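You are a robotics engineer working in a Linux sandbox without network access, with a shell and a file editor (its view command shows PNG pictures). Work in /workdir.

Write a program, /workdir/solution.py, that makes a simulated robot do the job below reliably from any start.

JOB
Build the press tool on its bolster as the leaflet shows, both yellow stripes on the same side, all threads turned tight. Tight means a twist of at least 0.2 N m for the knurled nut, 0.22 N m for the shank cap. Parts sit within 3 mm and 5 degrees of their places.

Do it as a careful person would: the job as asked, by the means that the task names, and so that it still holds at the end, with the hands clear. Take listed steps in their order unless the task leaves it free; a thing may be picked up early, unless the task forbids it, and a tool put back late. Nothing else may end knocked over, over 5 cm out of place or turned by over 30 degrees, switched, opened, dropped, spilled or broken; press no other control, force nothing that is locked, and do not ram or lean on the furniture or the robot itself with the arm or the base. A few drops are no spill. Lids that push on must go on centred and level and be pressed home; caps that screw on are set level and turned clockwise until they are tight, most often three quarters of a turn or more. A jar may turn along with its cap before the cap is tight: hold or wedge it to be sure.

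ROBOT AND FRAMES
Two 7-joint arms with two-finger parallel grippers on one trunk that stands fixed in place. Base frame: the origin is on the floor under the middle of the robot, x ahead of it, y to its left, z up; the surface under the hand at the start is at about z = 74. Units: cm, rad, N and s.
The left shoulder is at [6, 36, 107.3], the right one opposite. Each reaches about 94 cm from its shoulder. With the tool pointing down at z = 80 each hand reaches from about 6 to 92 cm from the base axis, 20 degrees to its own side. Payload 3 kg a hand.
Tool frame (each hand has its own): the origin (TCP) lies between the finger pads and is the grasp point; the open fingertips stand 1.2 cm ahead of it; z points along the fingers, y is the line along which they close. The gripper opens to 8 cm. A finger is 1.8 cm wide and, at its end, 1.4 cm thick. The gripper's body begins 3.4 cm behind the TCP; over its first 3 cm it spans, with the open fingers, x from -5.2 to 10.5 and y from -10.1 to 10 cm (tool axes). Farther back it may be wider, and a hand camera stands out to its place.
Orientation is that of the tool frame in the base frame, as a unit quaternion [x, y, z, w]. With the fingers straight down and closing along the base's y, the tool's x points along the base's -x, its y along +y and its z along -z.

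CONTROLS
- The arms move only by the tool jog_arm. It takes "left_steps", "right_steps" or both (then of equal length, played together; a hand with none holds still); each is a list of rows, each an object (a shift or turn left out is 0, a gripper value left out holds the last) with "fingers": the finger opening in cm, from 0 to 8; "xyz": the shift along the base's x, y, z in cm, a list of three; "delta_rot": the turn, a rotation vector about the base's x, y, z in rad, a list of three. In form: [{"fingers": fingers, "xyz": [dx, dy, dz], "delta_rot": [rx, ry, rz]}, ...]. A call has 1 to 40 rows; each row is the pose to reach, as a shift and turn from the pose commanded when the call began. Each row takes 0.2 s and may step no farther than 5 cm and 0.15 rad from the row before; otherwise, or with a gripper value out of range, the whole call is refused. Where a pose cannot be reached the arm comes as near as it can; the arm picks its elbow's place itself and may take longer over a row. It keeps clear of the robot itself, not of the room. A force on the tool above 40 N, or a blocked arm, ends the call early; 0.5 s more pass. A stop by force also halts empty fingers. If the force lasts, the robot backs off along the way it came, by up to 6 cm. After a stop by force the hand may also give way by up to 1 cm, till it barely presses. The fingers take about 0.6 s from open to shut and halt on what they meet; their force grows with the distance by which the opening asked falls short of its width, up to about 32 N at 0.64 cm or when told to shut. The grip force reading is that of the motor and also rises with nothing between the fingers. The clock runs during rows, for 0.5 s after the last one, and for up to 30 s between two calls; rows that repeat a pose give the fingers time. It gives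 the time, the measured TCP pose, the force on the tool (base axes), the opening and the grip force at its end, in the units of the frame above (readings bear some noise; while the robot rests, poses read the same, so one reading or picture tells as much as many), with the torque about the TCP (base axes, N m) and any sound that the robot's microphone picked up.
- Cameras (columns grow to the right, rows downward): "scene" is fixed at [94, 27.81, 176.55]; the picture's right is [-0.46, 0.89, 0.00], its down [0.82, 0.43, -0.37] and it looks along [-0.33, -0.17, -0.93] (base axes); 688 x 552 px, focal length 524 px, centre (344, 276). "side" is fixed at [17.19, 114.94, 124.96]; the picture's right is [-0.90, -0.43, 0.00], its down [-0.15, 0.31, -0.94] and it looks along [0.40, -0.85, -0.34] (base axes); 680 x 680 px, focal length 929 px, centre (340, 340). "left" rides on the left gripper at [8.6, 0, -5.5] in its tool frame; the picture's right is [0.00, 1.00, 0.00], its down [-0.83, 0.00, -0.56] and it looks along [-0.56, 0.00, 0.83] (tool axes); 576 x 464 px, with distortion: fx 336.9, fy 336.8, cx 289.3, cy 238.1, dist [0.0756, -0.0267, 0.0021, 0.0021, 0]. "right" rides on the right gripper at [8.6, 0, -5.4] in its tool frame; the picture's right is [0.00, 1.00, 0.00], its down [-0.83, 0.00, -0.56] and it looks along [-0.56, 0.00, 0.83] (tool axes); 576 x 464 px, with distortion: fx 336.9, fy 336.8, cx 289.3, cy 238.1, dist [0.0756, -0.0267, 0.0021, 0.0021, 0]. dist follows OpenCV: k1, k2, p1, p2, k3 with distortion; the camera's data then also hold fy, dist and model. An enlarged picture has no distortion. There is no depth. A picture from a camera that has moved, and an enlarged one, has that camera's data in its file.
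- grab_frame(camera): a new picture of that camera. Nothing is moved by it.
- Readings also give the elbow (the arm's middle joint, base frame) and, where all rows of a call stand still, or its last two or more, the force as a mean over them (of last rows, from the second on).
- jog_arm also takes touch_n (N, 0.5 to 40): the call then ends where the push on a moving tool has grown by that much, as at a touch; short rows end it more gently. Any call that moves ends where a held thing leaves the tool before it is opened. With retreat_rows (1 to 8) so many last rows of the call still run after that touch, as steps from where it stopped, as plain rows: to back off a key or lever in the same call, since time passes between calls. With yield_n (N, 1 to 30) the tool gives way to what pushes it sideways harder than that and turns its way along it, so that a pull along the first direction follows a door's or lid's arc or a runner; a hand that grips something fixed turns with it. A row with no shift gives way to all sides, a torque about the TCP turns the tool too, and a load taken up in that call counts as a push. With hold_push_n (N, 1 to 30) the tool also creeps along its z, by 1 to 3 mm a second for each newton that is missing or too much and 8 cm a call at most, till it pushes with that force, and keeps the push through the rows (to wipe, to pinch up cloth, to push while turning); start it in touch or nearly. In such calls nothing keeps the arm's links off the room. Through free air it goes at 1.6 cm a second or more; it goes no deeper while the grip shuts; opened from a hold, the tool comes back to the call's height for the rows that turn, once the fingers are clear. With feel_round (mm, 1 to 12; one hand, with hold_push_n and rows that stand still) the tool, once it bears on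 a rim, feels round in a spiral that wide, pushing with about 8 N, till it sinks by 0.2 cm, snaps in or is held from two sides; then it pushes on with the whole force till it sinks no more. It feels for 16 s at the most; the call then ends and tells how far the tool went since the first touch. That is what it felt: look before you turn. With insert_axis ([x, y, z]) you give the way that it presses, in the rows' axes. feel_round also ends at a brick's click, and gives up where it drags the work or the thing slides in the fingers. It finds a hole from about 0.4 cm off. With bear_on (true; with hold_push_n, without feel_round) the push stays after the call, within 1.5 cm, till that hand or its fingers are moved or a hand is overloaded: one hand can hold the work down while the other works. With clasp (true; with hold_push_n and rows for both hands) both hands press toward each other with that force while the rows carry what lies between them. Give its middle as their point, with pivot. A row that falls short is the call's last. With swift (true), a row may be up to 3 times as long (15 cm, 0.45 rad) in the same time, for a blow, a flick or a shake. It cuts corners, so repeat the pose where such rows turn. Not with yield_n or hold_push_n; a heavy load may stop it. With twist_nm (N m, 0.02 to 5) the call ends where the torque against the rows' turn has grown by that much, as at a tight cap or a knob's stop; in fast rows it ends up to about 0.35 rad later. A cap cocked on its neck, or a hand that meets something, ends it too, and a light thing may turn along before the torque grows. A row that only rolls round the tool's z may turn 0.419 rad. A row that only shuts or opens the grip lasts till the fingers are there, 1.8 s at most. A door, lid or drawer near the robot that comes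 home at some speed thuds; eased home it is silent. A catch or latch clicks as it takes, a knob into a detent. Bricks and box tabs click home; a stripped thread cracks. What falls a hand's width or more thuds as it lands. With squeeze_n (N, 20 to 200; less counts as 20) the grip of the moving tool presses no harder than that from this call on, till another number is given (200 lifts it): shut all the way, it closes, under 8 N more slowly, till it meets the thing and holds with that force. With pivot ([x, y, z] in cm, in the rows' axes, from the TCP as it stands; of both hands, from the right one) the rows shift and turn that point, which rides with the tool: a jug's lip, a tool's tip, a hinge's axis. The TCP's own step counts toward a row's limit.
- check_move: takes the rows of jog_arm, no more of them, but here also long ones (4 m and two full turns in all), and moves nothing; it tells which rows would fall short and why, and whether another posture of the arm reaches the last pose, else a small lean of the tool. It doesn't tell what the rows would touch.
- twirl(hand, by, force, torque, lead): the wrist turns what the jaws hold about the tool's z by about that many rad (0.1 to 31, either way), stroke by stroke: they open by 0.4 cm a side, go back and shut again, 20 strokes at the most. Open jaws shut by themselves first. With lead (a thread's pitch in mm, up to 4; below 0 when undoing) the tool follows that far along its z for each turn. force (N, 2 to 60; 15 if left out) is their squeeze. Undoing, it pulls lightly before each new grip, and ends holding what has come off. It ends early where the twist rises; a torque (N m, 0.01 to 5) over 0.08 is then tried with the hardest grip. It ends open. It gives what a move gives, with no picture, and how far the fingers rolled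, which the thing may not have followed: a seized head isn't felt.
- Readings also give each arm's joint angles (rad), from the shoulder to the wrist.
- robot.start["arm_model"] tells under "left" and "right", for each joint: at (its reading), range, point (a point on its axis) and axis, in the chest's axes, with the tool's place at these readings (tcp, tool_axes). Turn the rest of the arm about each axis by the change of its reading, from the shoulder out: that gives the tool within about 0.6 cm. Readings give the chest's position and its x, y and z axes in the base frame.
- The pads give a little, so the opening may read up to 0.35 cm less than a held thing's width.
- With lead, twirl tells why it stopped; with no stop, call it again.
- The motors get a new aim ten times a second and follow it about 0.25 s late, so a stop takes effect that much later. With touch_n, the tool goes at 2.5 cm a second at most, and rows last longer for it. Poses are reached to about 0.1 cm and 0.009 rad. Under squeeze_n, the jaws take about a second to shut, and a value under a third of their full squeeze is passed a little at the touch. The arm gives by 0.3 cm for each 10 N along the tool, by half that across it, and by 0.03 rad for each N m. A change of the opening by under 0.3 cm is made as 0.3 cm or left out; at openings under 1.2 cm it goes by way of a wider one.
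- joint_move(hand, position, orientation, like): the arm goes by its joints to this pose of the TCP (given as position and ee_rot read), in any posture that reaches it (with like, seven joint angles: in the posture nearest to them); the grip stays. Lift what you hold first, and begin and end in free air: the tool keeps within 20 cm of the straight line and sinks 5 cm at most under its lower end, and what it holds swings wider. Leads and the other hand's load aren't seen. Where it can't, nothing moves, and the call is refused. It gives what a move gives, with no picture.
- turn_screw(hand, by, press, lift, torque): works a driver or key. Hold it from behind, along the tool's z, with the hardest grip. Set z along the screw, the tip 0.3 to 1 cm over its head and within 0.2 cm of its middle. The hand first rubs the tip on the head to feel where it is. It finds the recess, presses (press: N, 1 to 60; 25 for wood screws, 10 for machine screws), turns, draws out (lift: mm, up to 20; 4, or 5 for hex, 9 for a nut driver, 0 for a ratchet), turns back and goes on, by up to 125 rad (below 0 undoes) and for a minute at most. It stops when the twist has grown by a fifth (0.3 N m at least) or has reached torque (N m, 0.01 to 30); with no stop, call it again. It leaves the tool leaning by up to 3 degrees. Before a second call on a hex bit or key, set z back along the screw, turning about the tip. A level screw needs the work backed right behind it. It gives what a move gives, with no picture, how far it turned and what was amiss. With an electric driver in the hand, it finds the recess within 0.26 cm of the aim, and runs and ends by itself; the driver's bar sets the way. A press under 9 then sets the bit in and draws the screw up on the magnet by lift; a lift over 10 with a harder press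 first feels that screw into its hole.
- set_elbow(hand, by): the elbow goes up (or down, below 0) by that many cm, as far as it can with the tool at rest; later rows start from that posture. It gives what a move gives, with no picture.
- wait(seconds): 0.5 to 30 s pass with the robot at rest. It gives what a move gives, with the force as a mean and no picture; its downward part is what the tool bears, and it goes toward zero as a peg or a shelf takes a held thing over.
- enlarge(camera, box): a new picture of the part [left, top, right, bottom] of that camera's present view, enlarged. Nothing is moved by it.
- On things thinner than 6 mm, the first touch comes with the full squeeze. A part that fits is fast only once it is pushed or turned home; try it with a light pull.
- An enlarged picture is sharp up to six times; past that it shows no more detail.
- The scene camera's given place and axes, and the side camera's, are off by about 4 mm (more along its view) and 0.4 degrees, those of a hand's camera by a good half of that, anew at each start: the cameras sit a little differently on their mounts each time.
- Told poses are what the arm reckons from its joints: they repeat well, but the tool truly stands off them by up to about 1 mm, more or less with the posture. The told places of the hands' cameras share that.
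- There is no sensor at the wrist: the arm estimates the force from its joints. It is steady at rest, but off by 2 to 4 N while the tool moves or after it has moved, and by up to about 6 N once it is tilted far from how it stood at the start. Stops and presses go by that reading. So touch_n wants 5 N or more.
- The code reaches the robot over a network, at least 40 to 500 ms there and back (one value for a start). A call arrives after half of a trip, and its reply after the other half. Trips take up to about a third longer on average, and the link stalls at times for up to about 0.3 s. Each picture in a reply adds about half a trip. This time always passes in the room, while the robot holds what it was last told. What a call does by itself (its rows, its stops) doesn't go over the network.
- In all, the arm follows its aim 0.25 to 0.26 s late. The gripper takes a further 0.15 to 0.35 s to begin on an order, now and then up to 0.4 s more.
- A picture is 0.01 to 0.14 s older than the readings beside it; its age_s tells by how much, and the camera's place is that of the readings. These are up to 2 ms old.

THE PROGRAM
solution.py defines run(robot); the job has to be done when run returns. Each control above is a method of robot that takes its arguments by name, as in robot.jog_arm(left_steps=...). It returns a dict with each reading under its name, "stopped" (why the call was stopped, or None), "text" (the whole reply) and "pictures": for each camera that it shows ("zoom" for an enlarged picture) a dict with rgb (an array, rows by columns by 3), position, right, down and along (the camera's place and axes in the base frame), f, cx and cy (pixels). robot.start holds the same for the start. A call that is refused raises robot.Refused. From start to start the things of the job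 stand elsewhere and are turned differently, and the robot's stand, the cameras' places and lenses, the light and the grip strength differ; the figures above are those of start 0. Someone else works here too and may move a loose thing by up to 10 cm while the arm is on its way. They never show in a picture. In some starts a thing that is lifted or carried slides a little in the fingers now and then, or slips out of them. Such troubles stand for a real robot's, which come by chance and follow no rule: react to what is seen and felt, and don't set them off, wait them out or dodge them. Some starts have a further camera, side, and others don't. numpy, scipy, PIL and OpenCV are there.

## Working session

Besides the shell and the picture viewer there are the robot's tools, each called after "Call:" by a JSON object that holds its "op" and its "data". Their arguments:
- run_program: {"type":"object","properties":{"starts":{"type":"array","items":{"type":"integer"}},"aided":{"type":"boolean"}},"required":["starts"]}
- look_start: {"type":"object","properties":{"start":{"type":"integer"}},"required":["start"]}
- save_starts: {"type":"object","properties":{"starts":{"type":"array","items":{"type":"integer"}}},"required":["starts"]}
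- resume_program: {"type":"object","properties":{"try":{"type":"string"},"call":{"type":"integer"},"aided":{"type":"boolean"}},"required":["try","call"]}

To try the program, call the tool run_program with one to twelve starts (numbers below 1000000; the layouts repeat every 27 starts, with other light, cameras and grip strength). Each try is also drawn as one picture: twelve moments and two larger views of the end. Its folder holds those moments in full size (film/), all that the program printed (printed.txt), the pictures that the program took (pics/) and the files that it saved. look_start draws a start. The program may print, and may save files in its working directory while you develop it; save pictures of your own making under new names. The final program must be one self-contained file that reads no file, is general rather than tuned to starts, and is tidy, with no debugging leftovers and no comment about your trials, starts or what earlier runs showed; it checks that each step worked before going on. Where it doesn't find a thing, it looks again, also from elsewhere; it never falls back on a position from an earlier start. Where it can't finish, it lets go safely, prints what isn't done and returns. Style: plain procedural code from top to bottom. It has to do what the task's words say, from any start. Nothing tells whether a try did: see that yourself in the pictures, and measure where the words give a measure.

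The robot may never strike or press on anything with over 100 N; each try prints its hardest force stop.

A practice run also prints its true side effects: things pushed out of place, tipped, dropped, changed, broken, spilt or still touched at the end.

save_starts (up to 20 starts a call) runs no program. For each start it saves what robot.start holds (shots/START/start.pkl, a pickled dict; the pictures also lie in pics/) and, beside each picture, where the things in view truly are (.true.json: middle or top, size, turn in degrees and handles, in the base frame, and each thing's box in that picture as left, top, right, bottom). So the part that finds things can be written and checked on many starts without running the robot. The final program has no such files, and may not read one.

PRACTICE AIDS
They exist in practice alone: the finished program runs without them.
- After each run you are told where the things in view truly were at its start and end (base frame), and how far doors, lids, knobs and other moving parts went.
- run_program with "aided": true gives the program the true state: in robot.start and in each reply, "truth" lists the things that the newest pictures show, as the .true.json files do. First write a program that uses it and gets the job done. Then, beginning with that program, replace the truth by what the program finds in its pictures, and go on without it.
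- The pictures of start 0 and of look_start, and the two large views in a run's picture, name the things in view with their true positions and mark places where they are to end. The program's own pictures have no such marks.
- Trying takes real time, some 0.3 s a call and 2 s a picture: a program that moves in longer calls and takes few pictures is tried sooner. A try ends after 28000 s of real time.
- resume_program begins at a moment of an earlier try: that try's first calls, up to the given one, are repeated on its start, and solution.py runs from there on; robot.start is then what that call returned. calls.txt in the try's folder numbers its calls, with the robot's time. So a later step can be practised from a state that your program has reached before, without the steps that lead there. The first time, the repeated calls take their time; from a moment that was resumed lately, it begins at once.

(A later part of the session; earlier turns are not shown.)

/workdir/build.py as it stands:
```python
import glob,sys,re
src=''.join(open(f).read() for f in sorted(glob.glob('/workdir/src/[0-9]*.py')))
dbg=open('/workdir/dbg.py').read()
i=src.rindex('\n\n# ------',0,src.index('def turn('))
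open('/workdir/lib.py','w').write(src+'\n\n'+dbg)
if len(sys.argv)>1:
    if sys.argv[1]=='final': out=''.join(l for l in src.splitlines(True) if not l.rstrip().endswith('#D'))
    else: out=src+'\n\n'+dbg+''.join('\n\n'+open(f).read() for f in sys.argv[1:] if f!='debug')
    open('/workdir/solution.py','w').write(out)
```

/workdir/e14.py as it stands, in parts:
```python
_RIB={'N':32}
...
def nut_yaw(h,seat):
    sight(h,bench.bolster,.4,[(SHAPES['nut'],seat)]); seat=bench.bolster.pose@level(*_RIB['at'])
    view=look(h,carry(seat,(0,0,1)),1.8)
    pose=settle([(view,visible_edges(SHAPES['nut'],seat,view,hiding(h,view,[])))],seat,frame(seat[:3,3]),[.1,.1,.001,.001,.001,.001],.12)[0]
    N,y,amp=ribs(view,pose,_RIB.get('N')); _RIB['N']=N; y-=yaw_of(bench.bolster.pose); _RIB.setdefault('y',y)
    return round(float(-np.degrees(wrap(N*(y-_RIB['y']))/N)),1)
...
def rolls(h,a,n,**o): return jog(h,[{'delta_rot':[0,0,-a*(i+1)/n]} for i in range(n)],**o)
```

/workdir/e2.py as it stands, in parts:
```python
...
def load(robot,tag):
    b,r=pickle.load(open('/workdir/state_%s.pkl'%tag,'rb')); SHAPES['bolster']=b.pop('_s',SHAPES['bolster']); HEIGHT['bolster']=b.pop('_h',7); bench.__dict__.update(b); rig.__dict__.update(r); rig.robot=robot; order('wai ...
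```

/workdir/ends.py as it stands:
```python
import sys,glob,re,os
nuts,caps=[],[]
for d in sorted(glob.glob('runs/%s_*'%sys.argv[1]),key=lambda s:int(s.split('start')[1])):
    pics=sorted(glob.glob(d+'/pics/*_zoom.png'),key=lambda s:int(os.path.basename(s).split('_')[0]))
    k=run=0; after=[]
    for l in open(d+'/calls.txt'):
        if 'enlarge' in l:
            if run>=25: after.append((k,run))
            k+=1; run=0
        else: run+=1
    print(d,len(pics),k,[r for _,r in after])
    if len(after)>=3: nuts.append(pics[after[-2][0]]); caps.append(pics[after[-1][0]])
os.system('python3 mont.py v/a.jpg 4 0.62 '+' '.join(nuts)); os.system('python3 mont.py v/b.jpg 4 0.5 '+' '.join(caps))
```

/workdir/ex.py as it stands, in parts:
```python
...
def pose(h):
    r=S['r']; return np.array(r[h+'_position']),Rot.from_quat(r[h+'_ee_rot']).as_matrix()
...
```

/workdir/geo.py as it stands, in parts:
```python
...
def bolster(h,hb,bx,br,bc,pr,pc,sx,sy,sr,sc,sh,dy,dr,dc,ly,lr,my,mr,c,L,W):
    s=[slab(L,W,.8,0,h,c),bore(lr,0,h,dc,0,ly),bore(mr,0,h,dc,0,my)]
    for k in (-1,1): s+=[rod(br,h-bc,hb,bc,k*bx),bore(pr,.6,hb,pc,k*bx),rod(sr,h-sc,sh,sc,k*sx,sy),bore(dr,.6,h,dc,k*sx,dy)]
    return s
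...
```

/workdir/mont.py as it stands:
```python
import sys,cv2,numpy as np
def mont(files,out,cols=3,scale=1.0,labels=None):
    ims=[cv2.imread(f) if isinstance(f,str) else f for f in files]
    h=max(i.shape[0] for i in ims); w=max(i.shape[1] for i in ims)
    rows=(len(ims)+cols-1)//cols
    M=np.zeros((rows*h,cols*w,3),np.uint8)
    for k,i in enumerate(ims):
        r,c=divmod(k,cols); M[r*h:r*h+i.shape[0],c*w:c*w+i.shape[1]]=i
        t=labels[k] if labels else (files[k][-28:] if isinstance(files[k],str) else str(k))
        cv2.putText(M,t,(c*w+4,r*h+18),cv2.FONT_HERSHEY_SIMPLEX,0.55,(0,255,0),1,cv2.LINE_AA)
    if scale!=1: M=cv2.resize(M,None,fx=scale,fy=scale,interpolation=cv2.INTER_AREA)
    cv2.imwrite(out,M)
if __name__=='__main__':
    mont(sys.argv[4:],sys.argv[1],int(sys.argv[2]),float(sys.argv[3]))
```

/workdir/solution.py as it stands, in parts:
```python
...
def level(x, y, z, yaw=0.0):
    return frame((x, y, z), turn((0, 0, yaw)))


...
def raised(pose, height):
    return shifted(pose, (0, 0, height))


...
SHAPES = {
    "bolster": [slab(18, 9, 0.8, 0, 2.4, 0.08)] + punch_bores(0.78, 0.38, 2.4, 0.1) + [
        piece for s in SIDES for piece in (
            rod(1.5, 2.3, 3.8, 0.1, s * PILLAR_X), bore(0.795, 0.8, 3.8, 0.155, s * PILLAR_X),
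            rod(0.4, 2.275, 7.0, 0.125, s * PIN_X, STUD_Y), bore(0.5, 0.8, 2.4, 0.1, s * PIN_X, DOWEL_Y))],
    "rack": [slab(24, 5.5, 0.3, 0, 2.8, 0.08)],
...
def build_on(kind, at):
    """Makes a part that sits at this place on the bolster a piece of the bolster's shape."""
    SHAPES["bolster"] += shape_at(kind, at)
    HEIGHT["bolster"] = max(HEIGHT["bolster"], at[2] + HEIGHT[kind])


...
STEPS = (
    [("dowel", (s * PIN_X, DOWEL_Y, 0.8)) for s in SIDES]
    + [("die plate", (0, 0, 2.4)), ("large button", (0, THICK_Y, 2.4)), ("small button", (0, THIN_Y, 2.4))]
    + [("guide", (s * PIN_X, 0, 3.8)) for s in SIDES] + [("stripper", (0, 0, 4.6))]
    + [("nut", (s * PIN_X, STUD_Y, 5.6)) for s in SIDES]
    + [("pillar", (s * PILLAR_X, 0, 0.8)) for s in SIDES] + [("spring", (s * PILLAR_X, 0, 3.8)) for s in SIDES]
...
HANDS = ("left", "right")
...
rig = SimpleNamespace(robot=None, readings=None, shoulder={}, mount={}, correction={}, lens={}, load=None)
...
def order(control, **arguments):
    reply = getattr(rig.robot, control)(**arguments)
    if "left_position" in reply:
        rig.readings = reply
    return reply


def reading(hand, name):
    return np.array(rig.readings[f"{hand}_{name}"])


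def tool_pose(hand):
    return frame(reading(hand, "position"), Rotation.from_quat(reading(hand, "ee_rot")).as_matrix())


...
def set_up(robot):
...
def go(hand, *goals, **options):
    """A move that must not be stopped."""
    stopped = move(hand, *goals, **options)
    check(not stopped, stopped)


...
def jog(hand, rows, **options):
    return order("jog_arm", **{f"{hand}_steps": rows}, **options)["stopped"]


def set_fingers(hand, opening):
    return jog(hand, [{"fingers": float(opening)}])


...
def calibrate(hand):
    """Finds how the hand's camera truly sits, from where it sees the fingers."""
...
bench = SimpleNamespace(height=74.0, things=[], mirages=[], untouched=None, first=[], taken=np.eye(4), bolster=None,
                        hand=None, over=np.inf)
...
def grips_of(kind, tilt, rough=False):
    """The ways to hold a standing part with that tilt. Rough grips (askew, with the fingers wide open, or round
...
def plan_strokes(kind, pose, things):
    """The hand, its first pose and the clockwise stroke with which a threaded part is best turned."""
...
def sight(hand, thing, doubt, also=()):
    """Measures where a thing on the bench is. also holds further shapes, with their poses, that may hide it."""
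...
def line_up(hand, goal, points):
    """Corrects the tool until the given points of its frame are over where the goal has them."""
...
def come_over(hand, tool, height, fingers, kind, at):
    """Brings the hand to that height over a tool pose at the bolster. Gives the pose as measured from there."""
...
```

Call:
{"op": "run_program", "data": {"starts": [1011,1012,1013,1014,1015,1016,1017,1018,1019,1020,1021,1022]}}

```text
start 1011: the program ran to its end; ended at 1401 s after 869 calls; force stops 0; side effects: none; picture: runs/067_start1011/film.png
truly, at the start (base frame, cm): die set bolster middle [62.3, 0.2, 77.5], turned -137.0 degrees; guide pillar middle [68.9, 32.6, 80.5], turned -56.0 degrees; dowel pin middle [73.9, 25.4, 77.1], turned -56.0 degrees; strip guide middle [76.7, 0.9, 74.4], turned -119.0 degrees; urethane spring middle [87.7, -31.2, 76.5], turned 67.0 degrees; guide pillar middle [71.4, 28.9, 80.5], turned -56.0 degrees; dowel pin middle [75.9, 22.4, 77.1], turned -56.0 degrees; strip guide middle [72.4, 46.5, 74.4], turned -5.0 degrees; urethane spring middle [68.5, -31.5, 76.5], turned 115.0 degrees; die plate middle [57.0, 28.7, 74.7], turned -55.0 degrees; stripper plate middle [54.6, -24.3, 74.5], turned -164.0 degrees; punch plate middle [78.5, -21.0, 75.4], turned 88.0 degrees; small die button middle [62.1, 19.4, 74.7], turned 66.0 degrees; thin punch middle [77.9, 19.4, 78.7], turned -56.0 degrees; large die button middle [61.2, -12.1, 74.7], turned 179.0 degrees; thick punch middle [80.2, 16.1, 78.7], turned -56.0 degrees
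truly, at the end (base frame, cm): die set bolster middle [62.3, 0.0, 77.5], turned -140.0 degrees; guide pillar middle [67.6, 4.3, 80.5], turned -81.0 degrees; dowel pin middle [63.4, 3.0, 77.1], turned -78.0 degrees; strip guide middle [60.2, -1.7, 78.2], turned -140.0 degrees; urethane spring middle [57.0, -4.3, 80.3], turned 139.0 degrees; guide pillar middle [57.1, -4.3, 80.5], turned -79.0 degrees; dowel pin middle [59.2, -0.5, 77.1], turned -29.0 degrees; strip guide middle [64.4, 1.7, 78.2], turned -140.0 degrees; urethane spring middle [67.6, 4.4, 80.3], turned 144.0 degrees; die plate middle [62.3, 0.0, 77.1], turned -140.0 degrees; stripper plate middle [62.3, 0.0, 79.1], turned -140.0 degrees; punch plate middle [62.3, 0.0, 84.2], turned -141.0 degrees; small die button middle [61.5, 0.9, 77.1], turned -13.0 degrees; thin punch middle [61.6, 0.9, 82.7], turned -49.0 degrees; large die button middle [62.9, -0.7, 77.1], turned 150.0 degrees; thick punch middle [62.9, -0.7, 82.7], turned -80.0 degrees
Trouble at the stripper: the stripper is not where it was
The press tool is built.

start 1012: the program ran to its end; ended at 1278 s after 789 calls; force stops 1, the hardest at 40 N; side effects: none; picture: runs/067_start1012/film.png
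truly, at the start (base frame, cm): die set bolster middle [60.7, 16.6, 77.5], turned 89.0 degrees; guide pillar middle [81.0, 48.7, 80.5], turned -88.0 degrees; dowel pin middle [81.2, 39.9, 77.1], turned -88.0 degrees; strip guide middle [63.9, 52.2, 74.4], turned 41.0 degrees; urethane spring middle [65.9, -25.3, 76.5], turned -76.0 degrees; guide pillar middle [81.1, 44.2, 80.5], turned -88.0 degrees; dowel pin middle [81.3, 36.3, 77.1], turned -88.0 degrees; strip guide middle [72.3, 54.5, 74.4], turned 94.0 degrees; urethane spring middle [61.5, 4.1, 76.5], turned -14.0 degrees; die plate middle [68.7, 41.0, 74.7], turned -77.0 degrees; stripper plate middle [80.2, -8.5, 74.5], turned 165.0 degrees; punch plate middle [62.1, -14.7, 75.4], turned -26.0 degrees; small die button middle [82.0, 13.3, 74.7], turned -67.0 degrees; thin punch middle [81.4, 32.7, 78.7], turned -88.0 degrees; large die button middle [67.2, 31.4, 74.7], turned -151.0 degrees; thick punch middle [81.5, 28.7, 78.7], turned -88.0 degrees
truly, at the end (base frame, cm): die set bolster middle [60.7, 16.7, 77.5], turned 88.0 degrees; guide pillar middle [61.0, 23.4, 80.5], turned -107.0 degrees; dowel pin middle [62.2, 13.9, 77.1], turned -31.0 degrees; strip guide middle [60.8, 19.4, 78.2], turned 88.0 degrees; urethane spring middle [60.3, 9.8, 80.3], turned -49.0 degrees; guide pillar middle [60.3, 9.8, 80.5], turned -122.0 degrees; dowel pin middle [62.4, 19.3, 77.1], turned -43.0 degrees; strip guide middle [60.6, 14.0, 78.2], turned 88.0 degrees; urethane spring middle [61.0, 23.5, 80.3], turned -37.0 degrees; die plate middle [60.7, 16.7, 77.1], turned 88.0 degrees; stripper plate middle [60.7, 16.6, 79.1], turned 88.0 degrees; punch plate middle [60.7, 16.6, 84.2], turned 86.0 degrees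; small die button middle [61.8, 16.6, 77.1], turned -139.0 degrees; thin punch middle [61.9, 16.5, 82.7], turned -38.0 degrees; large die button middle [59.7, 16.7, 77.1], turned 168.0 degrees; thick punch middle [59.8, 16.7, 82.7], turned -103.0 degrees
The press tool is built.

start 1013: the program ran to its end; ended at 1561 s after 867 calls; force stops 0; side effects: none; picture: runs/067_start1013/film.png
truly, at the start (base frame, cm): die set bolster middle [75.2, 7.0, 77.5], turned 56.0 degrees; guide pillar middle [84.9, 41.9, 80.5], turned -91.0 degrees; dowel pin middle [84.9, 33.1, 77.1], turned -91.0 degrees; strip guide middle [56.1, 10.1, 74.4], turned -85.0 degrees; urethane spring middle [58.1, -15.6, 76.5], turned -104.0 degrees; guide pillar middle [84.9, 37.4, 80.5], turned -91.0 degrees; dowel pin middle [84.8, 29.5, 77.1], turned -91.0 degrees; strip guide middle [74.6, 39.4, 74.4], turned 3.0 degrees; urethane spring middle [83.1, -17.2, 76.5], turned -115.0 degrees; die plate middle [71.7, 25.5, 74.7], turned -71.0 degrees; stripper plate middle [74.4, -9.0, 74.5], turned -180.0 degrees; punch plate middle [92.4, -25.4, 75.4], turned -174.0 degrees; small die button middle [55.2, 25.6, 74.7], turned 40.0 degrees; thin punch middle [84.8, 25.9, 78.7], turned -91.0 degrees; large die button middle [54.5, 21.2, 74.7], turned -63.0 degrees; thick punch middle [84.7, 21.9, 78.7], turned -91.0 degrees
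truly, at the end (base frame, cm): die set bolster middle [75.2, 7.0, 77.5], turned 55.0 degrees; guide pillar middle [79.2, 12.6, 80.5], turned -117.0 degrees; dowel pin middle [78.0, 8.4, 77.1], turned -75.0 degrees; strip guide middle [76.7, 9.2, 78.2], turned 56.0 degrees; urethane spring middle [71.2, 1.5, 80.3], turned -91.0 degrees; guide pillar middle [71.2, 1.5, 80.5], turned -110.0 degrees; dowel pin middle [75.0, 3.9, 77.1], turned -56.0 degrees; strip guide middle [73.7, 4.9, 78.2], turned 55.0 degrees; urethane spring middle [79.2, 12.6, 80.3], turned -41.0 degrees; die plate middle [75.2, 7.1, 77.1], turned 55.0 degrees; stripper plate middle [75.2, 7.1, 79.1], turned 55.0 degrees; punch plate middle [75.2, 7.0, 84.2], turned 53.0 degrees; small die button middle [76.1, 6.4, 77.1], turned -25.0 degrees; thin punch middle [76.1, 6.3, 82.7], turned -87.0 degrees; large die button middle [74.4, 7.6, 77.1], turned -128.0 degrees; thick punch middle [74.4, 7.6, 82.7], turned -106.0 degrees
Trouble at the guide: the guide is not where it was
The press tool is built.

start 1014: the program ran to its end; ended at 1447 s after 887 calls; force stops 0; side effects: none; picture: runs/067_start1014/film.png
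truly, at the start (base frame, cm): die set bolster middle [72.0, 18.5, 77.5], turned 0.0 degrees; guide pillar middle [79.0, 47.3, 80.5], turned -99.0 degrees; dowel pin middle [77.6, 38.6, 77.1], turned -99.0 degrees; strip guide middle [86.1, 50.5, 74.4], turned 9.0 degrees; urethane spring middle [68.1, 6.0, 76.5], turned -13.0 degrees; guide pillar middle [78.3, 42.8, 80.5], turned -99.0 degrees; dowel pin middle [77.0, 35.0, 77.1], turned -99.0 degrees; strip guide middle [62.6, 31.4, 74.4], turned -114.0 degrees; urethane spring middle [79.6, 6.7, 76.5], turned -76.0 degrees; die plate middle [64.1, 60.8, 74.7], turned -37.0 degrees; stripper plate middle [67.7, -0.8, 74.5], turned 2.0 degrees; punch plate middle [79.1, -10.5, 75.4], turned -90.0 degrees; small die button middle [53.2, 49.3, 74.7], turned -17.0 degrees; thin punch middle [76.5, 31.5, 78.7], turned -99.0 degrees; large die button middle [54.9, 43.4, 74.7], turned 123.0 degrees; thick punch middle [75.8, 27.5, 78.7], turned -99.0 degrees
truly, at the end (base frame, cm): die set bolster middle [71.9, 18.5, 77.5], turned -1.0 degrees; guide pillar middle [78.7, 18.3, 80.5], turned -121.0 degrees; dowel pin middle [74.6, 16.9, 77.1], turned -108.0 degrees; strip guide middle [74.7, 18.5, 78.2], turned -1.0 degrees; urethane spring middle [65.1, 18.7, 80.3], turned -6.0 degrees; guide pillar middle [65.2, 18.8, 80.5], turned -106.0 degrees; dowel pin middle [69.2, 17.0, 77.1], turned 118.0 degrees; strip guide middle [69.3, 18.6, 78.2], turned -1.0 degrees; urethane spring middle [78.8, 18.3, 80.3], turned -76.0 degrees; die plate middle [71.9, 18.5, 77.1], turned -1.0 degrees; stripper plate middle [71.9, 18.5, 79.1], turned -1.0 degrees; punch plate middle [72.0, 18.5, 84.2], turned -3.0 degrees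; small die button middle [71.9, 17.3, 77.1], turned 10.0 degrees; thin punch middle [71.9, 17.3, 82.7], turned -147.0 degrees; large die button middle [72.0, 19.4, 77.1], turned 162.0 degrees; thick punch middle [72.0, 19.4, 82.7], turned -101.0 degrees
Trouble at the guide: the guide is not where it was
The press tool is built.

start 1015: the program ran to its end; ended at 1911 s after 967 calls; force stops 0; side effects: none; picture: runs/067_start1015/film.png
truly, at the start (base frame, cm): die set bolster middle [76.1, 0.4, 77.5], turned -173.0 degrees; guide pillar middle [77.2, 39.8, 80.5], turned -95.0 degrees; dowel pin middle [76.4, 31.0, 77.1], turned -95.0 degrees; strip guide middle [87.1, 36.6, 74.4], turned 108.0 degrees; urethane spring middle [58.0, -4.2, 76.5], turned 70.0 degrees; guide pillar middle [76.8, 35.3, 80.5], turned -95.0 degrees; dowel pin middle [76.1, 27.4, 77.1], turned -95.0 degrees; strip guide middle [63.7, 25.8, 74.4], turned -169.0 degrees; urethane spring middle [50.5, -1.1, 76.5], turned -33.0 degrees; die plate middle [51.0, 17.5, 74.7], turned -73.0 degrees; stripper plate middle [59.7, 3.8, 74.5], turned -37.0 degrees; punch plate middle [73.0, -17.8, 75.4], turned 50.0 degrees; small die button middle [60.0, 20.2, 74.7], turned 73.0 degrees; thin punch middle [75.8, 23.8, 78.7], turned -95.0 degrees; large die button middle [51.0, 5.3, 74.7], turned 115.0 degrees; thick punch middle [75.5, 19.9, 78.7], turned -95.0 degrees
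truly, at the end (base frame, cm): die set bolster middle [76.0, 0.3, 77.5], turned -173.0 degrees; guide pillar middle [69.3, -0.4, 80.5], turned -120.0 degrees; dowel pin middle [73.2, 1.6, 77.1], turned -63.0 degrees; strip guide middle [73.4, 0.0, 78.2], turned -173.0 degrees; urethane spring middle [69.2, -0.4, 80.3], turned 67.0 degrees; guide pillar middle [82.8, 1.0, 80.5], turned -69.0 degrees; dowel pin middle [78.5, 2.2, 77.1], turned -104.0 degrees; strip guide middle [78.8, 0.6, 78.2], turned -172.0 degrees; urethane spring middle [82.8, 1.0, 80.3], turned 21.0 degrees; die plate middle [76.0, 0.3, 77.1], turned -173.0 degrees; stripper plate middle [76.0, 0.2, 79.1], turned -173.0 degrees; punch plate middle [76.0, 0.3, 84.2], turned -175.0 degrees; small die button middle [75.9, 1.5, 77.1], turned 139.0 degrees; thin punch middle [75.9, 1.5, 82.7], turned -124.0 degrees; large die button middle [76.1, -0.6, 77.1], turned 31.0 degrees; thick punch middle [76.1, -0.6, 82.7], turned -87.0 degrees
Trouble at the guide: the guide is not where it was
Trouble at the guide: stopped in row 4 (left hand): the held thing left the tool; the commanded pose is now the measured one
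The press tool is built.

start 1016: the program ran to its end; ended at 1377 s after 831 calls; force stops 0; side effects: none; picture: runs/067_start1016/film.png
truly, at the start (base frame, cm): die set bolster middle [68.9, 4.8, 77.5], turned 127.0 degrees; guide pillar middle [81.3, 41.1, 80.5], turned -86.0 degrees; dowel pin middle [81.9, 32.3, 77.1], turned -86.0 degrees; strip guide middle [51.0, 18.9, 74.4], turned 43.0 degrees; urethane spring middle [76.4, -35.4, 76.5], turned 147.0 degrees; guide pillar middle [81.6, 36.6, 80.5], turned -86.0 degrees; dowel pin middle [82.1, 28.7, 77.1], turned -86.0 degrees; strip guide middle [70.4, 32.0, 74.4], turned 162.0 degrees; urethane spring middle [69.8, -38.3, 76.5], turned -77.0 degrees; die plate middle [69.3, 41.4, 74.7], turned 86.0 degrees; stripper plate middle [48.4, -5.5, 74.5], turned -80.0 degrees; punch plate middle [51.9, -26.3, 75.4], turned 103.0 degrees; small die button middle [57.1, -0.5, 74.7], turned -56.0 degrees; thin punch middle [82.3, 25.1, 78.7], turned -86.0 degrees; large die button middle [51.6, 29.7, 74.7], turned -158.0 degrees; thick punch middle [82.6, 21.1, 78.7], turned -86.0 degrees
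truly, at the end (base frame, cm): die set bolster middle [68.8, 4.7, 77.5], turned 127.0 degrees; guide pillar middle [64.8, 10.2, 80.5], turned -123.0 degrees; dowel pin middle [71.7, 3.5, 77.1], turned -95.0 degrees; strip guide middle [67.2, 6.9, 78.2], turned 127.0 degrees; urethane spring middle [64.8, 10.2, 80.3], turned -176.0 degrees; guide pillar middle [72.9, -0.8, 80.5], turned -107.0 degrees; dowel pin middle [68.5, 7.9, 77.1], turned 176.0 degrees; strip guide middle [70.4, 2.6, 78.2], turned 127.0 degrees; urethane spring middle [72.9, -0.8, 80.3], turned -44.0 degrees; die plate middle [68.8, 4.7, 77.1], turned 127.0 degrees; stripper plate middle [68.8, 4.7, 79.1], turned 127.0 degrees; punch plate middle [68.8, 4.7, 84.2], turned 126.0 degrees; small die button middle [69.8, 5.4, 77.1], turned -29.0 degrees; thin punch middle [69.8, 5.4, 82.7], turned -179.0 degrees; large die button middle [68.1, 4.2, 77.1], turned -162.0 degrees; thick punch middle [68.1, 4.2, 82.7], turned -104.0 degrees
The press tool is built.

start 1017: the program ran to its end; ended at 1413 s after 802 calls; force stops 0; side effects: none; picture: runs/067_start1017/film.png
truly, at the start (base frame, cm): die set bolster middle [79.7, 10.1, 77.5], turned -91.0 degrees; guide pillar middle [81.2, 44.9, 80.5], turned -108.0 degrees; dowel pin middle [78.6, 36.5, 77.1], turned -108.0 degrees; strip guide middle [67.5, 43.0, 74.4], turned -34.0 degrees; urethane spring middle [75.2, -33.0, 76.5], turned 104.0 degrees; guide pillar middle [79.9, 40.6, 80.5], turned -108.0 degrees; dowel pin middle [77.5, 33.0, 77.1], turned -108.0 degrees; strip guide middle [55.6, 19.9, 74.4], turned 29.0 degrees; urethane spring middle [74.3, -17.5, 76.5], turned -78.0 degrees; die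 plate middle [59.3, 31.9, 74.7], turned 131.0 degrees; stripper plate middle [72.4, -7.0, 74.5], turned 141.0 degrees; punch plate middle [83.3, -15.1, 75.4], turned -100.0 degrees; small die button middle [88.4, 22.2, 74.7], turned -29.0 degrees; thin punch middle [76.4, 29.6, 78.7], turned -108.0 degrees; large die button middle [62.3, -7.3, 74.7], turned 57.0 degrees; thick punch middle [75.2, 25.8, 78.7], turned -108.0 degrees
truly, at the end (base frame, cm): die set bolster middle [79.6, 10.1, 77.5], turned -92.0 degrees; guide pillar middle [79.4, 3.3, 80.5], turned -99.0 degrees; dowel pin middle [78.1, 12.9, 77.1], turned -29.0 degrees; strip guide middle [79.7, 12.9, 78.2], turned -92.0 degrees; urethane spring middle [79.4, 3.3, 80.3], turned 101.0 degrees; guide pillar middle [79.9, 16.9, 80.5], turned -107.0 degrees; dowel pin middle [77.9, 7.5, 77.1], turned -161.0 degrees; strip guide middle [79.5, 7.4, 78.2], turned -92.0 degrees; urethane spring middle [79.9, 16.9, 80.3], turned 20.0 degrees; die plate middle [79.6, 10.1, 77.1], turned -92.0 degrees; stripper plate middle [79.6, 10.2, 79.1], turned -92.0 degrees; punch plate middle [79.6, 10.1, 84.2], turned -93.0 degrees; small die button middle [78.4, 10.2, 77.1], turned -130.0 degrees; thin punch middle [78.4, 10.2, 82.7], turned -59.0 degrees; large die button middle [80.5, 10.1, 77.1], turned 77.0 degrees; thick punch middle [80.5, 10.1, 82.7], turned -93.0 degrees
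The press tool is built.

start 1018: the program ran to its end; ended at 1440 s after 774 calls; force stops 0; side effects: none; picture: runs/067_start1018/film.png
truly, at the start (base frame, cm): die set bolster middle [71.6, 14.4, 77.5], turned -99.0 degrees; guide pillar middle [79.1, 52.7, 80.5], turned -85.0 degrees; dowel pin middle [79.9, 43.9, 77.1], turned -85.0 degrees; strip guide middle [60.8, 55.1, 74.4], turned -154.0 degrees; urethane spring middle [85.0, -22.0, 76.5], turned -100.0 degrees; guide pillar middle [79.5, 48.2, 80.5], turned -85.0 degrees; dowel pin middle [80.3, 40.3, 77.1], turned -85.0 degrees; strip guide middle [51.0, 43.6, 74.4], turned 86.0 degrees; urethane spring middle [60.4, 9.1, 76.5], turned -120.0 degrees; die plate middle [62.7, 38.6, 74.7], turned 156.0 degrees; stripper plate middle [61.3, -11.2, 74.5], turned -29.0 degrees; punch plate middle [78.1, -8.7, 75.4], turned -55.0 degrees; small die button middle [80.7, 13.3, 74.7], turned 150.0 degrees; thin punch middle [80.6, 36.7, 78.7], turned -85.0 degrees; large die button middle [62.6, 30.6, 74.7], turned 96.0 degrees; thick punch middle [81.0, 32.7, 78.7], turned -85.0 degrees
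truly, at the end (base frame, cm): die set bolster middle [71.6, 14.4, 77.5], turned -100.0 degrees; guide pillar middle [70.4, 7.7, 80.5], turned -114.0 degrees; dowel pin middle [70.5, 17.3, 77.1], turned -37.0 degrees; strip guide middle [72.1, 17.0, 78.2], turned -100.0 degrees; urethane spring middle [70.4, 7.7, 80.3], turned -31.0 degrees; guide pillar middle [72.9, 21.1, 80.5], turned -113.0 degrees; dowel pin middle [69.6, 12.0, 77.1], turned 10.0 degrees; strip guide middle [71.1, 11.7, 78.2], turned -100.0 degrees; urethane spring middle [72.9, 21.1, 80.3], turned -111.0 degrees; die plate middle [71.6, 14.4, 77.1], turned -100.0 degrees; stripper plate middle [71.6, 14.4, 79.1], turned -100.0 degrees; punch plate middle [71.6, 14.4, 84.2], turned -101.0 degrees; small die button middle [70.4, 14.6, 77.1], turned 100.0 degrees; thin punch middle [70.5, 14.6, 82.7], turned -48.0 degrees; large die button middle [72.5, 14.2, 77.1], turned 43.0 degrees; thick punch middle [72.5, 14.2, 82.7], turned -100.0 degrees
The press tool is built.

start 1019: the program ran to its end; ended at 1191 s after 773 calls; force stops 0; side effects: none; picture: runs/067_start1019/film.png
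truly, at the start (base frame, cm): die set bolster middle [68.0, 16.0, 77.5], turned -137.0 degrees; guide pillar middle [79.6, 49.4, 80.5], turned -92.0 degrees; dowel pin middle [79.4, 40.7, 77.1], turned -92.0 degrees; strip guide middle [49.8, 36.3, 74.4], turned -24.0 degrees; urethane spring middle [60.6, -7.2, 76.5], turned 42.0 degrees; guide pillar middle [79.5, 44.9, 80.5], turned -92.0 degrees; dowel pin middle [79.3, 37.1, 77.1], turned -92.0 degrees; strip guide middle [55.3, 46.5, 74.4], turned 94.0 degrees; urethane spring middle [66.3, -8.1, 76.5], turned -26.0 degrees; die plate middle [58.7, 32.9, 74.7], turned -91.0 degrees; stripper plate middle [50.2, 19.4, 74.5], turned 13.0 degrees; punch plate middle [74.9, -7.9, 75.4], turned -83.0 degrees; small die button middle [48.0, 28.2, 74.7], turned -25.0 degrees; thin punch middle [79.2, 33.5, 78.7], turned -92.0 degrees; large die button middle [88.7, 43.6, 74.7], turned -69.0 degrees; thick punch middle [79.1, 29.5, 78.7], turned -92.0 degrees
truly, at the end (base frame, cm): die set bolster middle [68.0, 16.1, 77.5], turned -137.0 degrees; guide pillar middle [63.0, 11.5, 80.5], turned -124.0 degrees; dowel pin middle [65.0, 15.5, 77.1], turned -87.0 degrees; strip guide middle [70.0, 17.9, 78.2], turned -137.0 degrees; urethane spring middle [63.0, 11.5, 80.3], turned 53.0 degrees; guide pillar middle [73.1, 20.6, 80.5], turned -100.0 degrees; dowel pin middle [68.9, 19.1, 77.1], turned 175.0 degrees; strip guide middle [66.1, 14.3, 78.2], turned -137.0 degrees; urethane spring middle [73.1, 20.7, 80.3], turned -4.0 degrees; die plate middle [68.0, 16.1, 77.1], turned -137.0 degrees; stripper plate middle [68.0, 16.1, 79.1], turned -138.0 degrees; punch plate middle [68.0, 16.1, 84.2], turned -139.0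 degrees; small die button middle [67.2, 17.0, 77.1], turned -102.0 degrees; thin punch middle [67.2, 17.0, 82.7], turned -100.0 degrees; large die button middle [68.6, 15.4, 77.1], turned 134.0 degrees; thick punch middle [68.6, 15.4, 82.7], turned -98.0 degrees
The press tool is built.

start 1020: the program ran to its end; ended at 1559 s after 833 calls; force stops 0; side effects: none; picture: runs/067_start1020/film.png
truly, at the start (base frame, cm): die set bolster middle [75.7, 14.5, 77.5], turned -76.0 degrees; guide pillar middle [74.5, 49.2, 80.5], turned -79.0 degrees; dowel pin middle [76.1, 40.5, 77.1], turned -79.0 degrees; strip guide middle [60.2, 44.7, 74.4], turned -145.0 degrees; urethane spring middle [63.9, -1.5, 76.5], turned -176.0 degrees; guide pillar middle [75.3, 44.8, 80.5], turned -79.0 degrees; dowel pin middle [76.7, 37.0, 77.1], turned -79.0 degrees; strip guide middle [88.5, 38.0, 74.4], turned 49.0 degrees; urethane spring middle [53.4, -19.0, 76.5], turned 61.0 degrees; die plate middle [57.2, 25.6, 74.7], turned -97.0 degrees; stripper plate middle [53.7, 11.7, 74.5], turned 8.0 degrees; punch plate middle [74.1, -11.2, 75.4], turned -70.0 degrees; small die button middle [62.8, 12.9, 74.7], turned -139.0 degrees; thin punch middle [77.4, 33.5, 78.7], turned -79.0 degrees; large die button middle [85.5, 47.7, 74.7], turned 3.0 degrees; thick punch middle [78.1, 29.5, 78.7], turned -79.0 degrees
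truly, at the end (base frame, cm): die set bolster middle [75.8, 14.5, 77.5], turned -77.0 degrees; guide pillar middle [77.2, 7.8, 80.5], turned -112.0 degrees; dowel pin middle [73.6, 16.7, 77.1], turned -15.0 degrees; strip guide middle [75.2, 17.0, 78.2], turned -78.0 degrees; urethane spring middle [74.3, 21.1, 80.3], turned -153.0 degrees; guide pillar middle [74.3, 21.1, 80.5], turned -93.0 degrees; dowel pin middle [74.8, 11.5, 77.1], turned -28.0 degrees; strip guide middle [76.3, 11.8, 78.2], turned -77.0 degrees; urethane spring middle [77.2, 7.8, 80.3], turned 83.0 degrees; die plate middle [75.7, 14.4, 77.1], turned -77.0 degrees; stripper plate middle [75.8, 14.5, 79.1], turned -77.0 degrees; punch plate middle [75.8, 14.4, 84.2], turned -78.0 degrees; small die button middle [74.5, 14.2, 77.1], turned -166.0 degrees; thin punch middle [74.6, 14.2, 82.7], turned -18.0 degrees; large die button middle [76.6, 14.6, 77.1], turned 65.0 degrees; thick punch middle [76.7, 14.6, 82.7], turned -99.0 degrees
Trouble at the large button: stopped in row 6 (left hand): the held thing left the tool; the commanded pose is now the measured one
The press tool is built.

start 1021: the program ran to its end; ended at 1686 s after 898 calls; force stops 0; side effects: none; picture: runs/067_start1021/film.png
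truly, at the start (base frame, cm): die set bolster middle [71.4, -3.8, 77.5], turned 99.0 degrees; guide pillar middle [76.8, 32.2, 80.5], turned -92.0 degrees; dowel pin middle [76.5, 23.4, 77.1], turned -92.0 degrees; strip guide middle [59.8, 20.0, 74.4], turned -101.0 degrees; urethane spring middle [50.7, -41.6, 76.5], turned -23.0 degrees; guide pillar middle [76.7, 27.7, 80.5], turned -92.0 degrees; dowel pin middle [76.4, 19.8, 77.1], turned -92.0 degrees; strip guide middle [56.9, -0.9, 74.4], turned -147.0 degrees; urethane spring middle [49.6, -8.8, 76.5], turned -39.0 degrees; die plate middle [56.1, 9.6, 74.7], turned 7.0 degrees; stripper plate middle [60.3, -24.9, 74.5], turned -124.0 degrees; punch plate middle [76.5, -33.5, 75.4], turned 180.0 degrees; small die button middle [59.1, -17.3, 74.7], turned 93.0 degrees; thin punch middle [76.3, 16.2, 78.7], turned -92.0 degrees; large die button middle [55.6, 25.3, 74.7], turned 26.0 degrees; thick punch middle [76.2, 12.2, 78.7], turned -92.0 degrees
truly, at the end (base frame, cm): die set bolster middle [71.4, -3.8, 77.5], turned 99.0 degrees; guide pillar middle [70.5, 3.0, 80.5], turned -111.0 degrees; dowel pin middle [73.4, -6.2, 77.1], turned 141.0 degrees; strip guide middle [71.9, -6.4, 78.2], turned 98.0 degrees; urethane spring middle [72.5, -10.5, 80.3], turned 7.0 degrees; guide pillar middle [72.5, -10.5, 80.5], turned -74.0 degrees; dowel pin middle [72.6, -0.9, 77.1], turned -32.0 degrees; strip guide middle [71.0, -1.1, 78.2], turned 99.0 degrees; urethane spring middle [70.5, 3.0, 80.3], turned -22.0 degrees; die plate middle [71.4, -3.8, 77.1], turned 99.0 degrees; stripper plate middle [71.4, -3.7, 79.1], turned 98.0 degrees; punch plate middle [71.5, -3.8, 84.2], turned 98.0 degrees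; small die button middle [72.6, -3.6, 77.1], turned 131.0 degrees; thin punch middle [72.7, -3.6, 82.7], turned -25.0 degrees; large die button middle [70.5, -3.9, 77.1], turned 5.0 degrees; thick punch middle [70.6, -3.9, 82.7], turned -114.0 degrees
Trouble at the nut: the nut does not get tight
The press tool is built.

start 1022: the program ran to its end; ended at 1381 s after 905 calls; force stops 0; side effects: none; picture: runs/067_start1022/film.png
truly, at the start (base frame, cm): die set bolster middle [75.9, 5.2, 77.5], turned -93.0 degrees; guide pillar middle [71.6, 38.6, 80.5], turned -90.0 degrees; dowel pin middle [71.6, 29.8, 77.1], turned -90.0 degrees; strip guide middle [90.6, 43.8, 74.4], turned -118.0 degrees; urethane spring middle [63.8, -5.9, 76.5], turned -125.0 degrees; guide pillar middle [71.6, 34.1, 80.5], turned -90.0 degrees; dowel pin middle [71.6, 26.2, 77.1], turned -90.0 degrees; strip guide middle [57.9, 14.9, 74.4], turned 123.0 degrees; urethane spring middle [73.3, -7.9, 76.5], turned 66.0 degrees; die plate middle [61.5, 4.2, 74.7], turned 51.0 degrees; stripper plate middle [57.4, -13.1, 74.5], turned 166.0 degrees; punch plate middle [81.3, -29.6, 75.4], turned 94.0 degrees; small die button middle [54.6, 20.9, 74.7], turned -160.0 degrees; thin punch middle [71.6, 22.6, 78.7], turned -90.0 degrees; large die button middle [50.9, 12.0, 74.7], turned -37.0 degrees; thick punch middle [71.6, 18.6, 78.7], turned -90.0 degrees
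truly, at the end (base frame, cm): die set bolster middle [76.0, 5.2, 77.5], turned -94.0 degrees; guide pillar middle [76.5, 11.9, 80.5], turned -109.0 degrees; dowel pin middle [74.5, 8.0, 77.1], turned -47.0 degrees; strip guide middle [75.8, 2.5, 78.2], turned -93.0 degrees; urethane spring middle [76.5, 12.0, 80.3], turned -110.0 degrees; guide pillar middle [75.5, -1.6, 80.5], turned -108.0 degrees; dowel pin middle [74.2, 2.6, 77.1], turned -44.0 degrees; strip guide middle [76.2, 7.8, 78.2], turned -93.0 degrees; urethane spring middle [75.5, -1.7, 80.3], turned 102.0 degrees; die plate middle [76.0, 5.2, 77.1], turned -94.0 degrees; stripper plate middle [76.0, 5.2, 79.1], turned -93.0 degrees; punch plate middle [76.0, 5.1, 84.2], turned -95.0 degrees; small die button middle [74.8, 5.3, 77.1], turned 168.0 degrees; thin punch middle [74.8, 5.3, 82.7], turned -34.0 degrees; large die button middle [76.9, 5.1, 77.1], turned -60.0 degrees; thick punch middle [76.9, 5.1, 82.7], turned -103.0 degrees
Trouble at the dowel: stopped in row 6 (left hand): the held thing left the tool; the commanded pose is now the measured one
The press tool is built.
```

```bash
cd /workdir; python3 ends.py 067; grep -n wait runs/067_start1021/calls.txt | tail -3; awk '/enlarge/{if(n>=25)print prev, $0; n=0; prev=$0; next}{n++}' runs/067_start1021/calls.txt
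```

```text
runs/067_start1011 181 181 [80, 76, 65]
runs/067_start1012 159 159 [64, 69, 55]
runs/067_start1013 186 186 [70, 73, 62]
runs/067_start1014 191 191 [59, 68, 51]
runs/067_start1015 208 208 [25, 99, 62, 57]
runs/067_start1016 159 159 [69, 74, 50]
runs/067_start1017 162 162 [62, 68, 48]
runs/067_start1018 159 159 [68, 67, 47]
runs/067_start1019 159 159 [65, 67, 48]
runs/067_start1020 187 187 [55, 63, 43]
runs/067_start1021 178 178 [69, 51, 70, 52]
runs/067_start1022 189 189 [70, 78, 57]
17:17 18.5 s wait
454:454 827.9 s wait
893:893 1674.9 s wait
391 627.3 s enlarge 461 840.7 s enlarge
488 873.7 s enlarge 540 981.6 s enlarge
571 1036.3 s enlarge 642 1217.3 s enlarge
838 1559.5 s enlarge 891 1671.2 s enlarge
```

View /workdir/v/a.jpg

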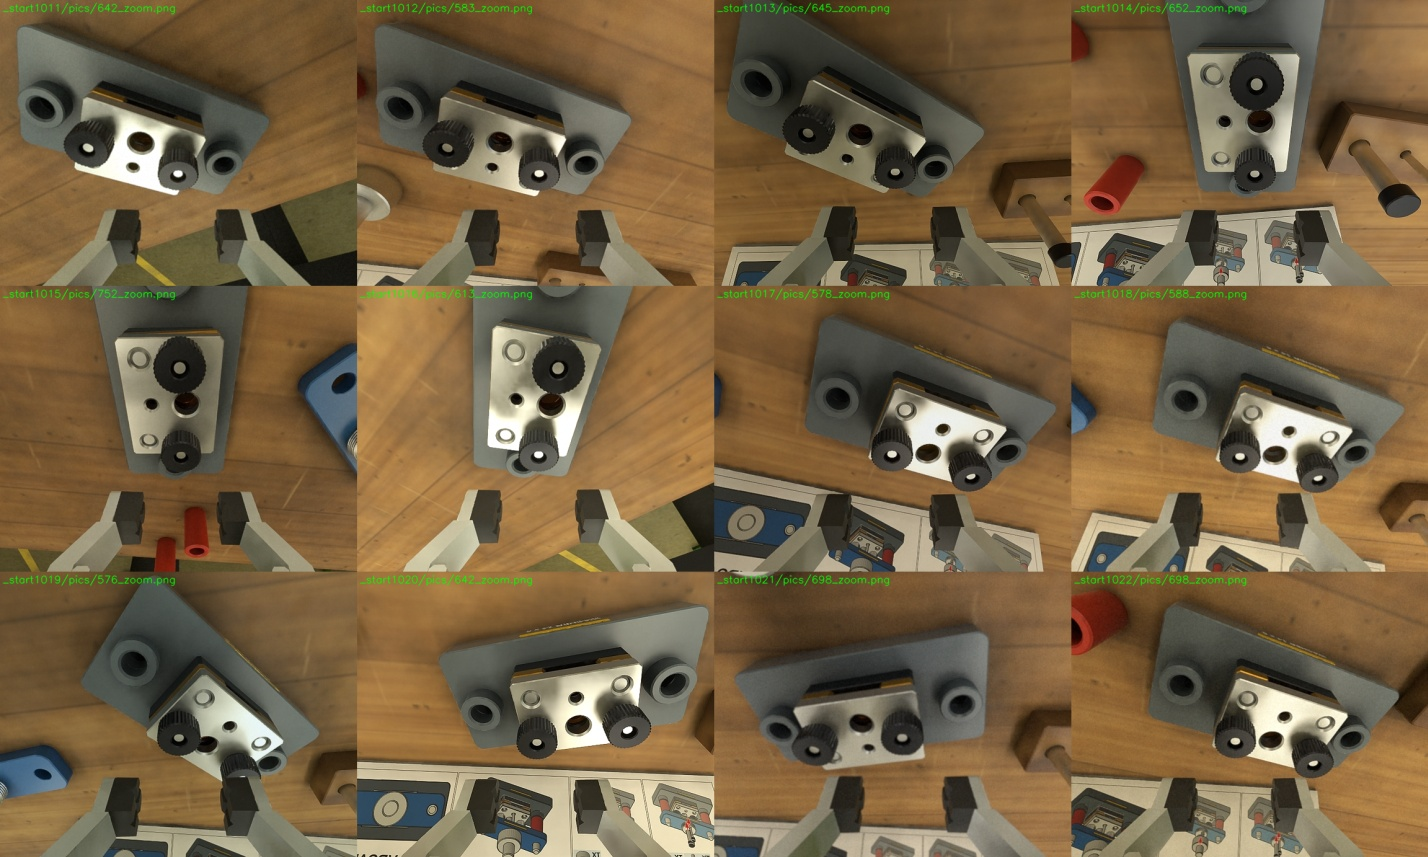

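View /workdir/v/b.jpg

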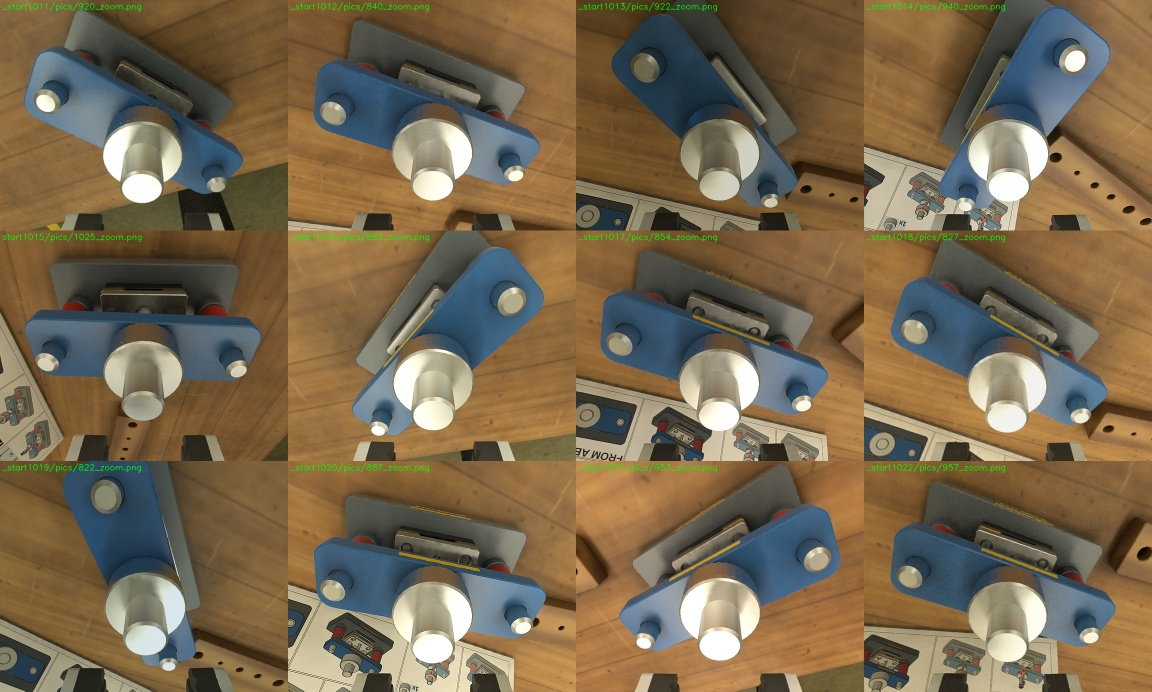

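```bash
cd /workdir && cat > e19.py <<'E'
def run(robot):
    import pickle
    set_up(SimpleNamespace(start=pickle.load(open('/workdir/shots/1021/start.pkl','rb')))); rig.robot=robot; rig.readings=robot.start
    order('wait',seconds=.5)
    h=min(HANDS,key=lambda h:tool_pose(h)[2,3]); bench.hand=h
    for kind,at in STEPS[:9]: build_on(kind,at)
    here=tool_pose(h); go(h,raised(here,14)); calibrate(h); go(h,here,fingers=3.65)
    kind,at=STEPS[9]; _RIB['at']=at
    bench.bolster=SimpleNamespace(kind='bolster',pose=level(71.4,-3.8,74,np.radians(99))); bench.things=[bench.bolster]
    sight(h,bench.bolster,2.1,[(SHAPES[kind],bench.bolster.pose@level(*at))]); bench.height=bench.bolster.pose[2,3]
    h,tool,stroke=plan_strokes(kind,bench.bolster.pose@level(*at),bench.things); bench.over=0; op=3.65
    tool=come_over(h,tool,3.5,op,kind,at); line_up(h,raised(tool,3),[(0,0,0)]); go(h,tool,stride=.5,touch_n=7)
    seat=bench.bolster.pose@level(*at); last=[nut_yaw(h,seat)]
    def back(T=tool): set_fingers(h,op); go(h,T)
    def gain():
        back(); y=nut_yaw(h,seat); d=(y-last[0]+3.5)%11.25-3.5; last[0]=y; return round(d,1)
    way=grips_of('nut',np.radians(12))[0]; base=tool@inv(grips_of('nut',0)[0].grip)
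    def roll(f,th,A=1.75,n=4):
        T=raised(base@level(0,0,0,-1.475)@way.grip,-.3); z=T[:3,2]; back(T@level(0,0,0,-A/2)); set_fingers(h,f)
        return jog(h,[{'delta_rot':(z*A*(i+1)/n).tolist()} for i in range(n)],swift=True,twist_nm=th)
    def slow(f,th): back(raised(tool,-.3)); set_fingers(h,f); return rolls(h,.6,6,twist_nm=th)
    def fast(f,th): back(raised(tool,-.3)); set_fingers(h,f); return rolls(h,2.9,7,swift=True,twist_nm=th)
    for name,act,f,th in (('slow free',slow,op,.1),('slow',slow,0,.25),('fast free',fast,op,.15),('fast',fast,0,.3),('wedge free',roll,op,.12),('wedge',roll,0,.3)):
        seq=[];g=[]
        for i in range(16):
            st=act(f,round(th,3)); F=reading(h,'grasp_force'); seq.append(round(th,2)); th=max(.02,th+(.03 if st else -.03))
            if f==0: g.append(gain())
        print(name,'grip',F,'median threshold %.2f'%np.mean(seq[4:]),*((seq,g,'sum %.1f'%sum(g)) if g else ()),flush=True)
E
python3 build.py e14.py e19.py
```

```text
(no output)
```

Call:
{"op": "save_starts", "data": {"starts": [1021]}}

```text
shots/1021: start.pkl, pics/000_scene.true.json, pics/000_right.true.json, pics/000_left.true.json, pics/000_side.true.json
```

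Call:
{"op": "resume_program", "data": {"try": "067_start1021", "call": 641, "aided": true}}

```text
start 1021: the program ran to its end; ended at 2119 s after 603 calls; force stops 0; side effects: none; picture: runs/069_start1021/film.png
truly, at the start (base frame, cm): die set bolster middle [71.4, -3.8, 77.5], turned 99.0 degrees; guide pillar middle [76.8, 32.2, 80.5], turned -92.0 degrees; dowel pin middle [76.5, 23.4, 77.1], turned -92.0 degrees; strip guide middle [59.8, 20.0, 74.4], turned -101.0 degrees; urethane spring middle [50.7, -41.6, 76.5], turned -23.0 degrees; guide pillar middle [76.7, 27.7, 80.5], turned -92.0 degrees; dowel pin middle [76.4, 19.8, 77.1], turned -92.0 degrees; strip guide middle [56.9, -0.9, 74.4], turned -147.0 degrees; urethane spring middle [49.6, -8.8, 76.5], turned -39.0 degrees; die plate middle [56.1, 9.6, 74.7], turned 7.0 degrees; stripper plate middle [60.3, -24.9, 74.5], turned -124.0 degrees; punch plate middle [76.5, -33.5, 75.4], turned 180.0 degrees; small die button middle [59.1, -17.3, 74.7], turned 93.0 degrees; thin punch middle [76.3, 16.2, 78.7], turned -92.0 degrees; large die button middle [55.6, 25.3, 74.7], turned 26.0 degrees; thick punch middle [76.2, 12.2, 78.7], turned -92.0 degrees
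truly, at the end (base frame, cm): die set bolster middle [71.5, -4.0, 77.5], turned 97.0 degrees; guide pillar middle [76.8, 32.2, 80.5], turned -92.0 degrees; dowel pin middle [73.4, -6.5, 77.1], turned 139.0 degrees; strip guide middle [71.9, -6.7, 78.2], turned 97.0 degrees; urethane spring middle [50.7, -41.6, 76.5], turned -23.0 degrees; guide pillar middle [76.7, 27.7, 80.5], turned -92.0 degrees; dowel pin middle [72.8, -1.1, 77.1], turned -34.0 degrees; strip guide middle [71.2, -1.3, 78.2], turned 97.0 degrees; urethane spring middle [49.6, -8.8, 76.5], turned -39.0 degrees; die plate middle [71.5, -4.0, 77.1], turned 97.0 degrees; stripper plate middle [71.5, -4.0, 79.1], turned 97.0 degrees; punch plate middle [76.5, -33.5, 75.4], turned 180.0 degrees; small die button middle [72.7, -3.9, 77.1], turned 130.0 degrees; thin punch middle [76.3, 16.2, 78.7], turned -92.0 degrees; large die button middle [70.6, -4.1, 77.1], turned 3.0 degrees; thick punch middle [76.2, 12.2, 78.7], turned -92.0 degrees
slow free grip 0.1 median threshold 0.07
slow grip 26.2 median threshold 0.24 [0.25, 0.28, 0.31, 0.28, 0.25, 0.22, 0.19, 0.22, 0.25, 0.28, 0.25, 0.22, 0.25, 0.28, 0.25, 0.22] [0.1, -0.1, 0.2, 0.1, 0.2, -0.1, 0.3, -0.2, -0.1, 0.3, 0.3, -0.2, 0.1, 0.1, 0.1, 0.2] sum 1.3
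fast free grip 0.3 median threshold 0.14
fast grip 25.9 median threshold 0.28 [0.3, 0.27, 0.3, 0.27, 0.3, 0.27, 0.24, 0.27, 0.3, 0.27, 0.24, 0.27, 0.24, 0.27, 0.3, 0.33] [-0.3, 0.3, 0.3, -0.1, 0.5, 0.1, -0.2, -0.1, 0.3, 0.2, 0.2, 0.4, 0.0, 0.3, 0.0, 0.3] sum 2.2
wedge free grip 0.0 median threshold 0.17
wedge grip 25.9 median threshold 0.31 [0.3, 0.33, 0.3, 0.27, 0.3, 0.27, 0.24, 0.27, 0.3, 0.33, 0.36, 0.39, 0.36, 0.33, 0.3, 0.27] [-1.9, -0.1, -0.1, 0.3, 0.1, -0.2, 0.3, 0.2, -0.4, 0.5, -0.1, -0.4, 0.0, 0.0, 0.4, 0.1] sum -1.3
```

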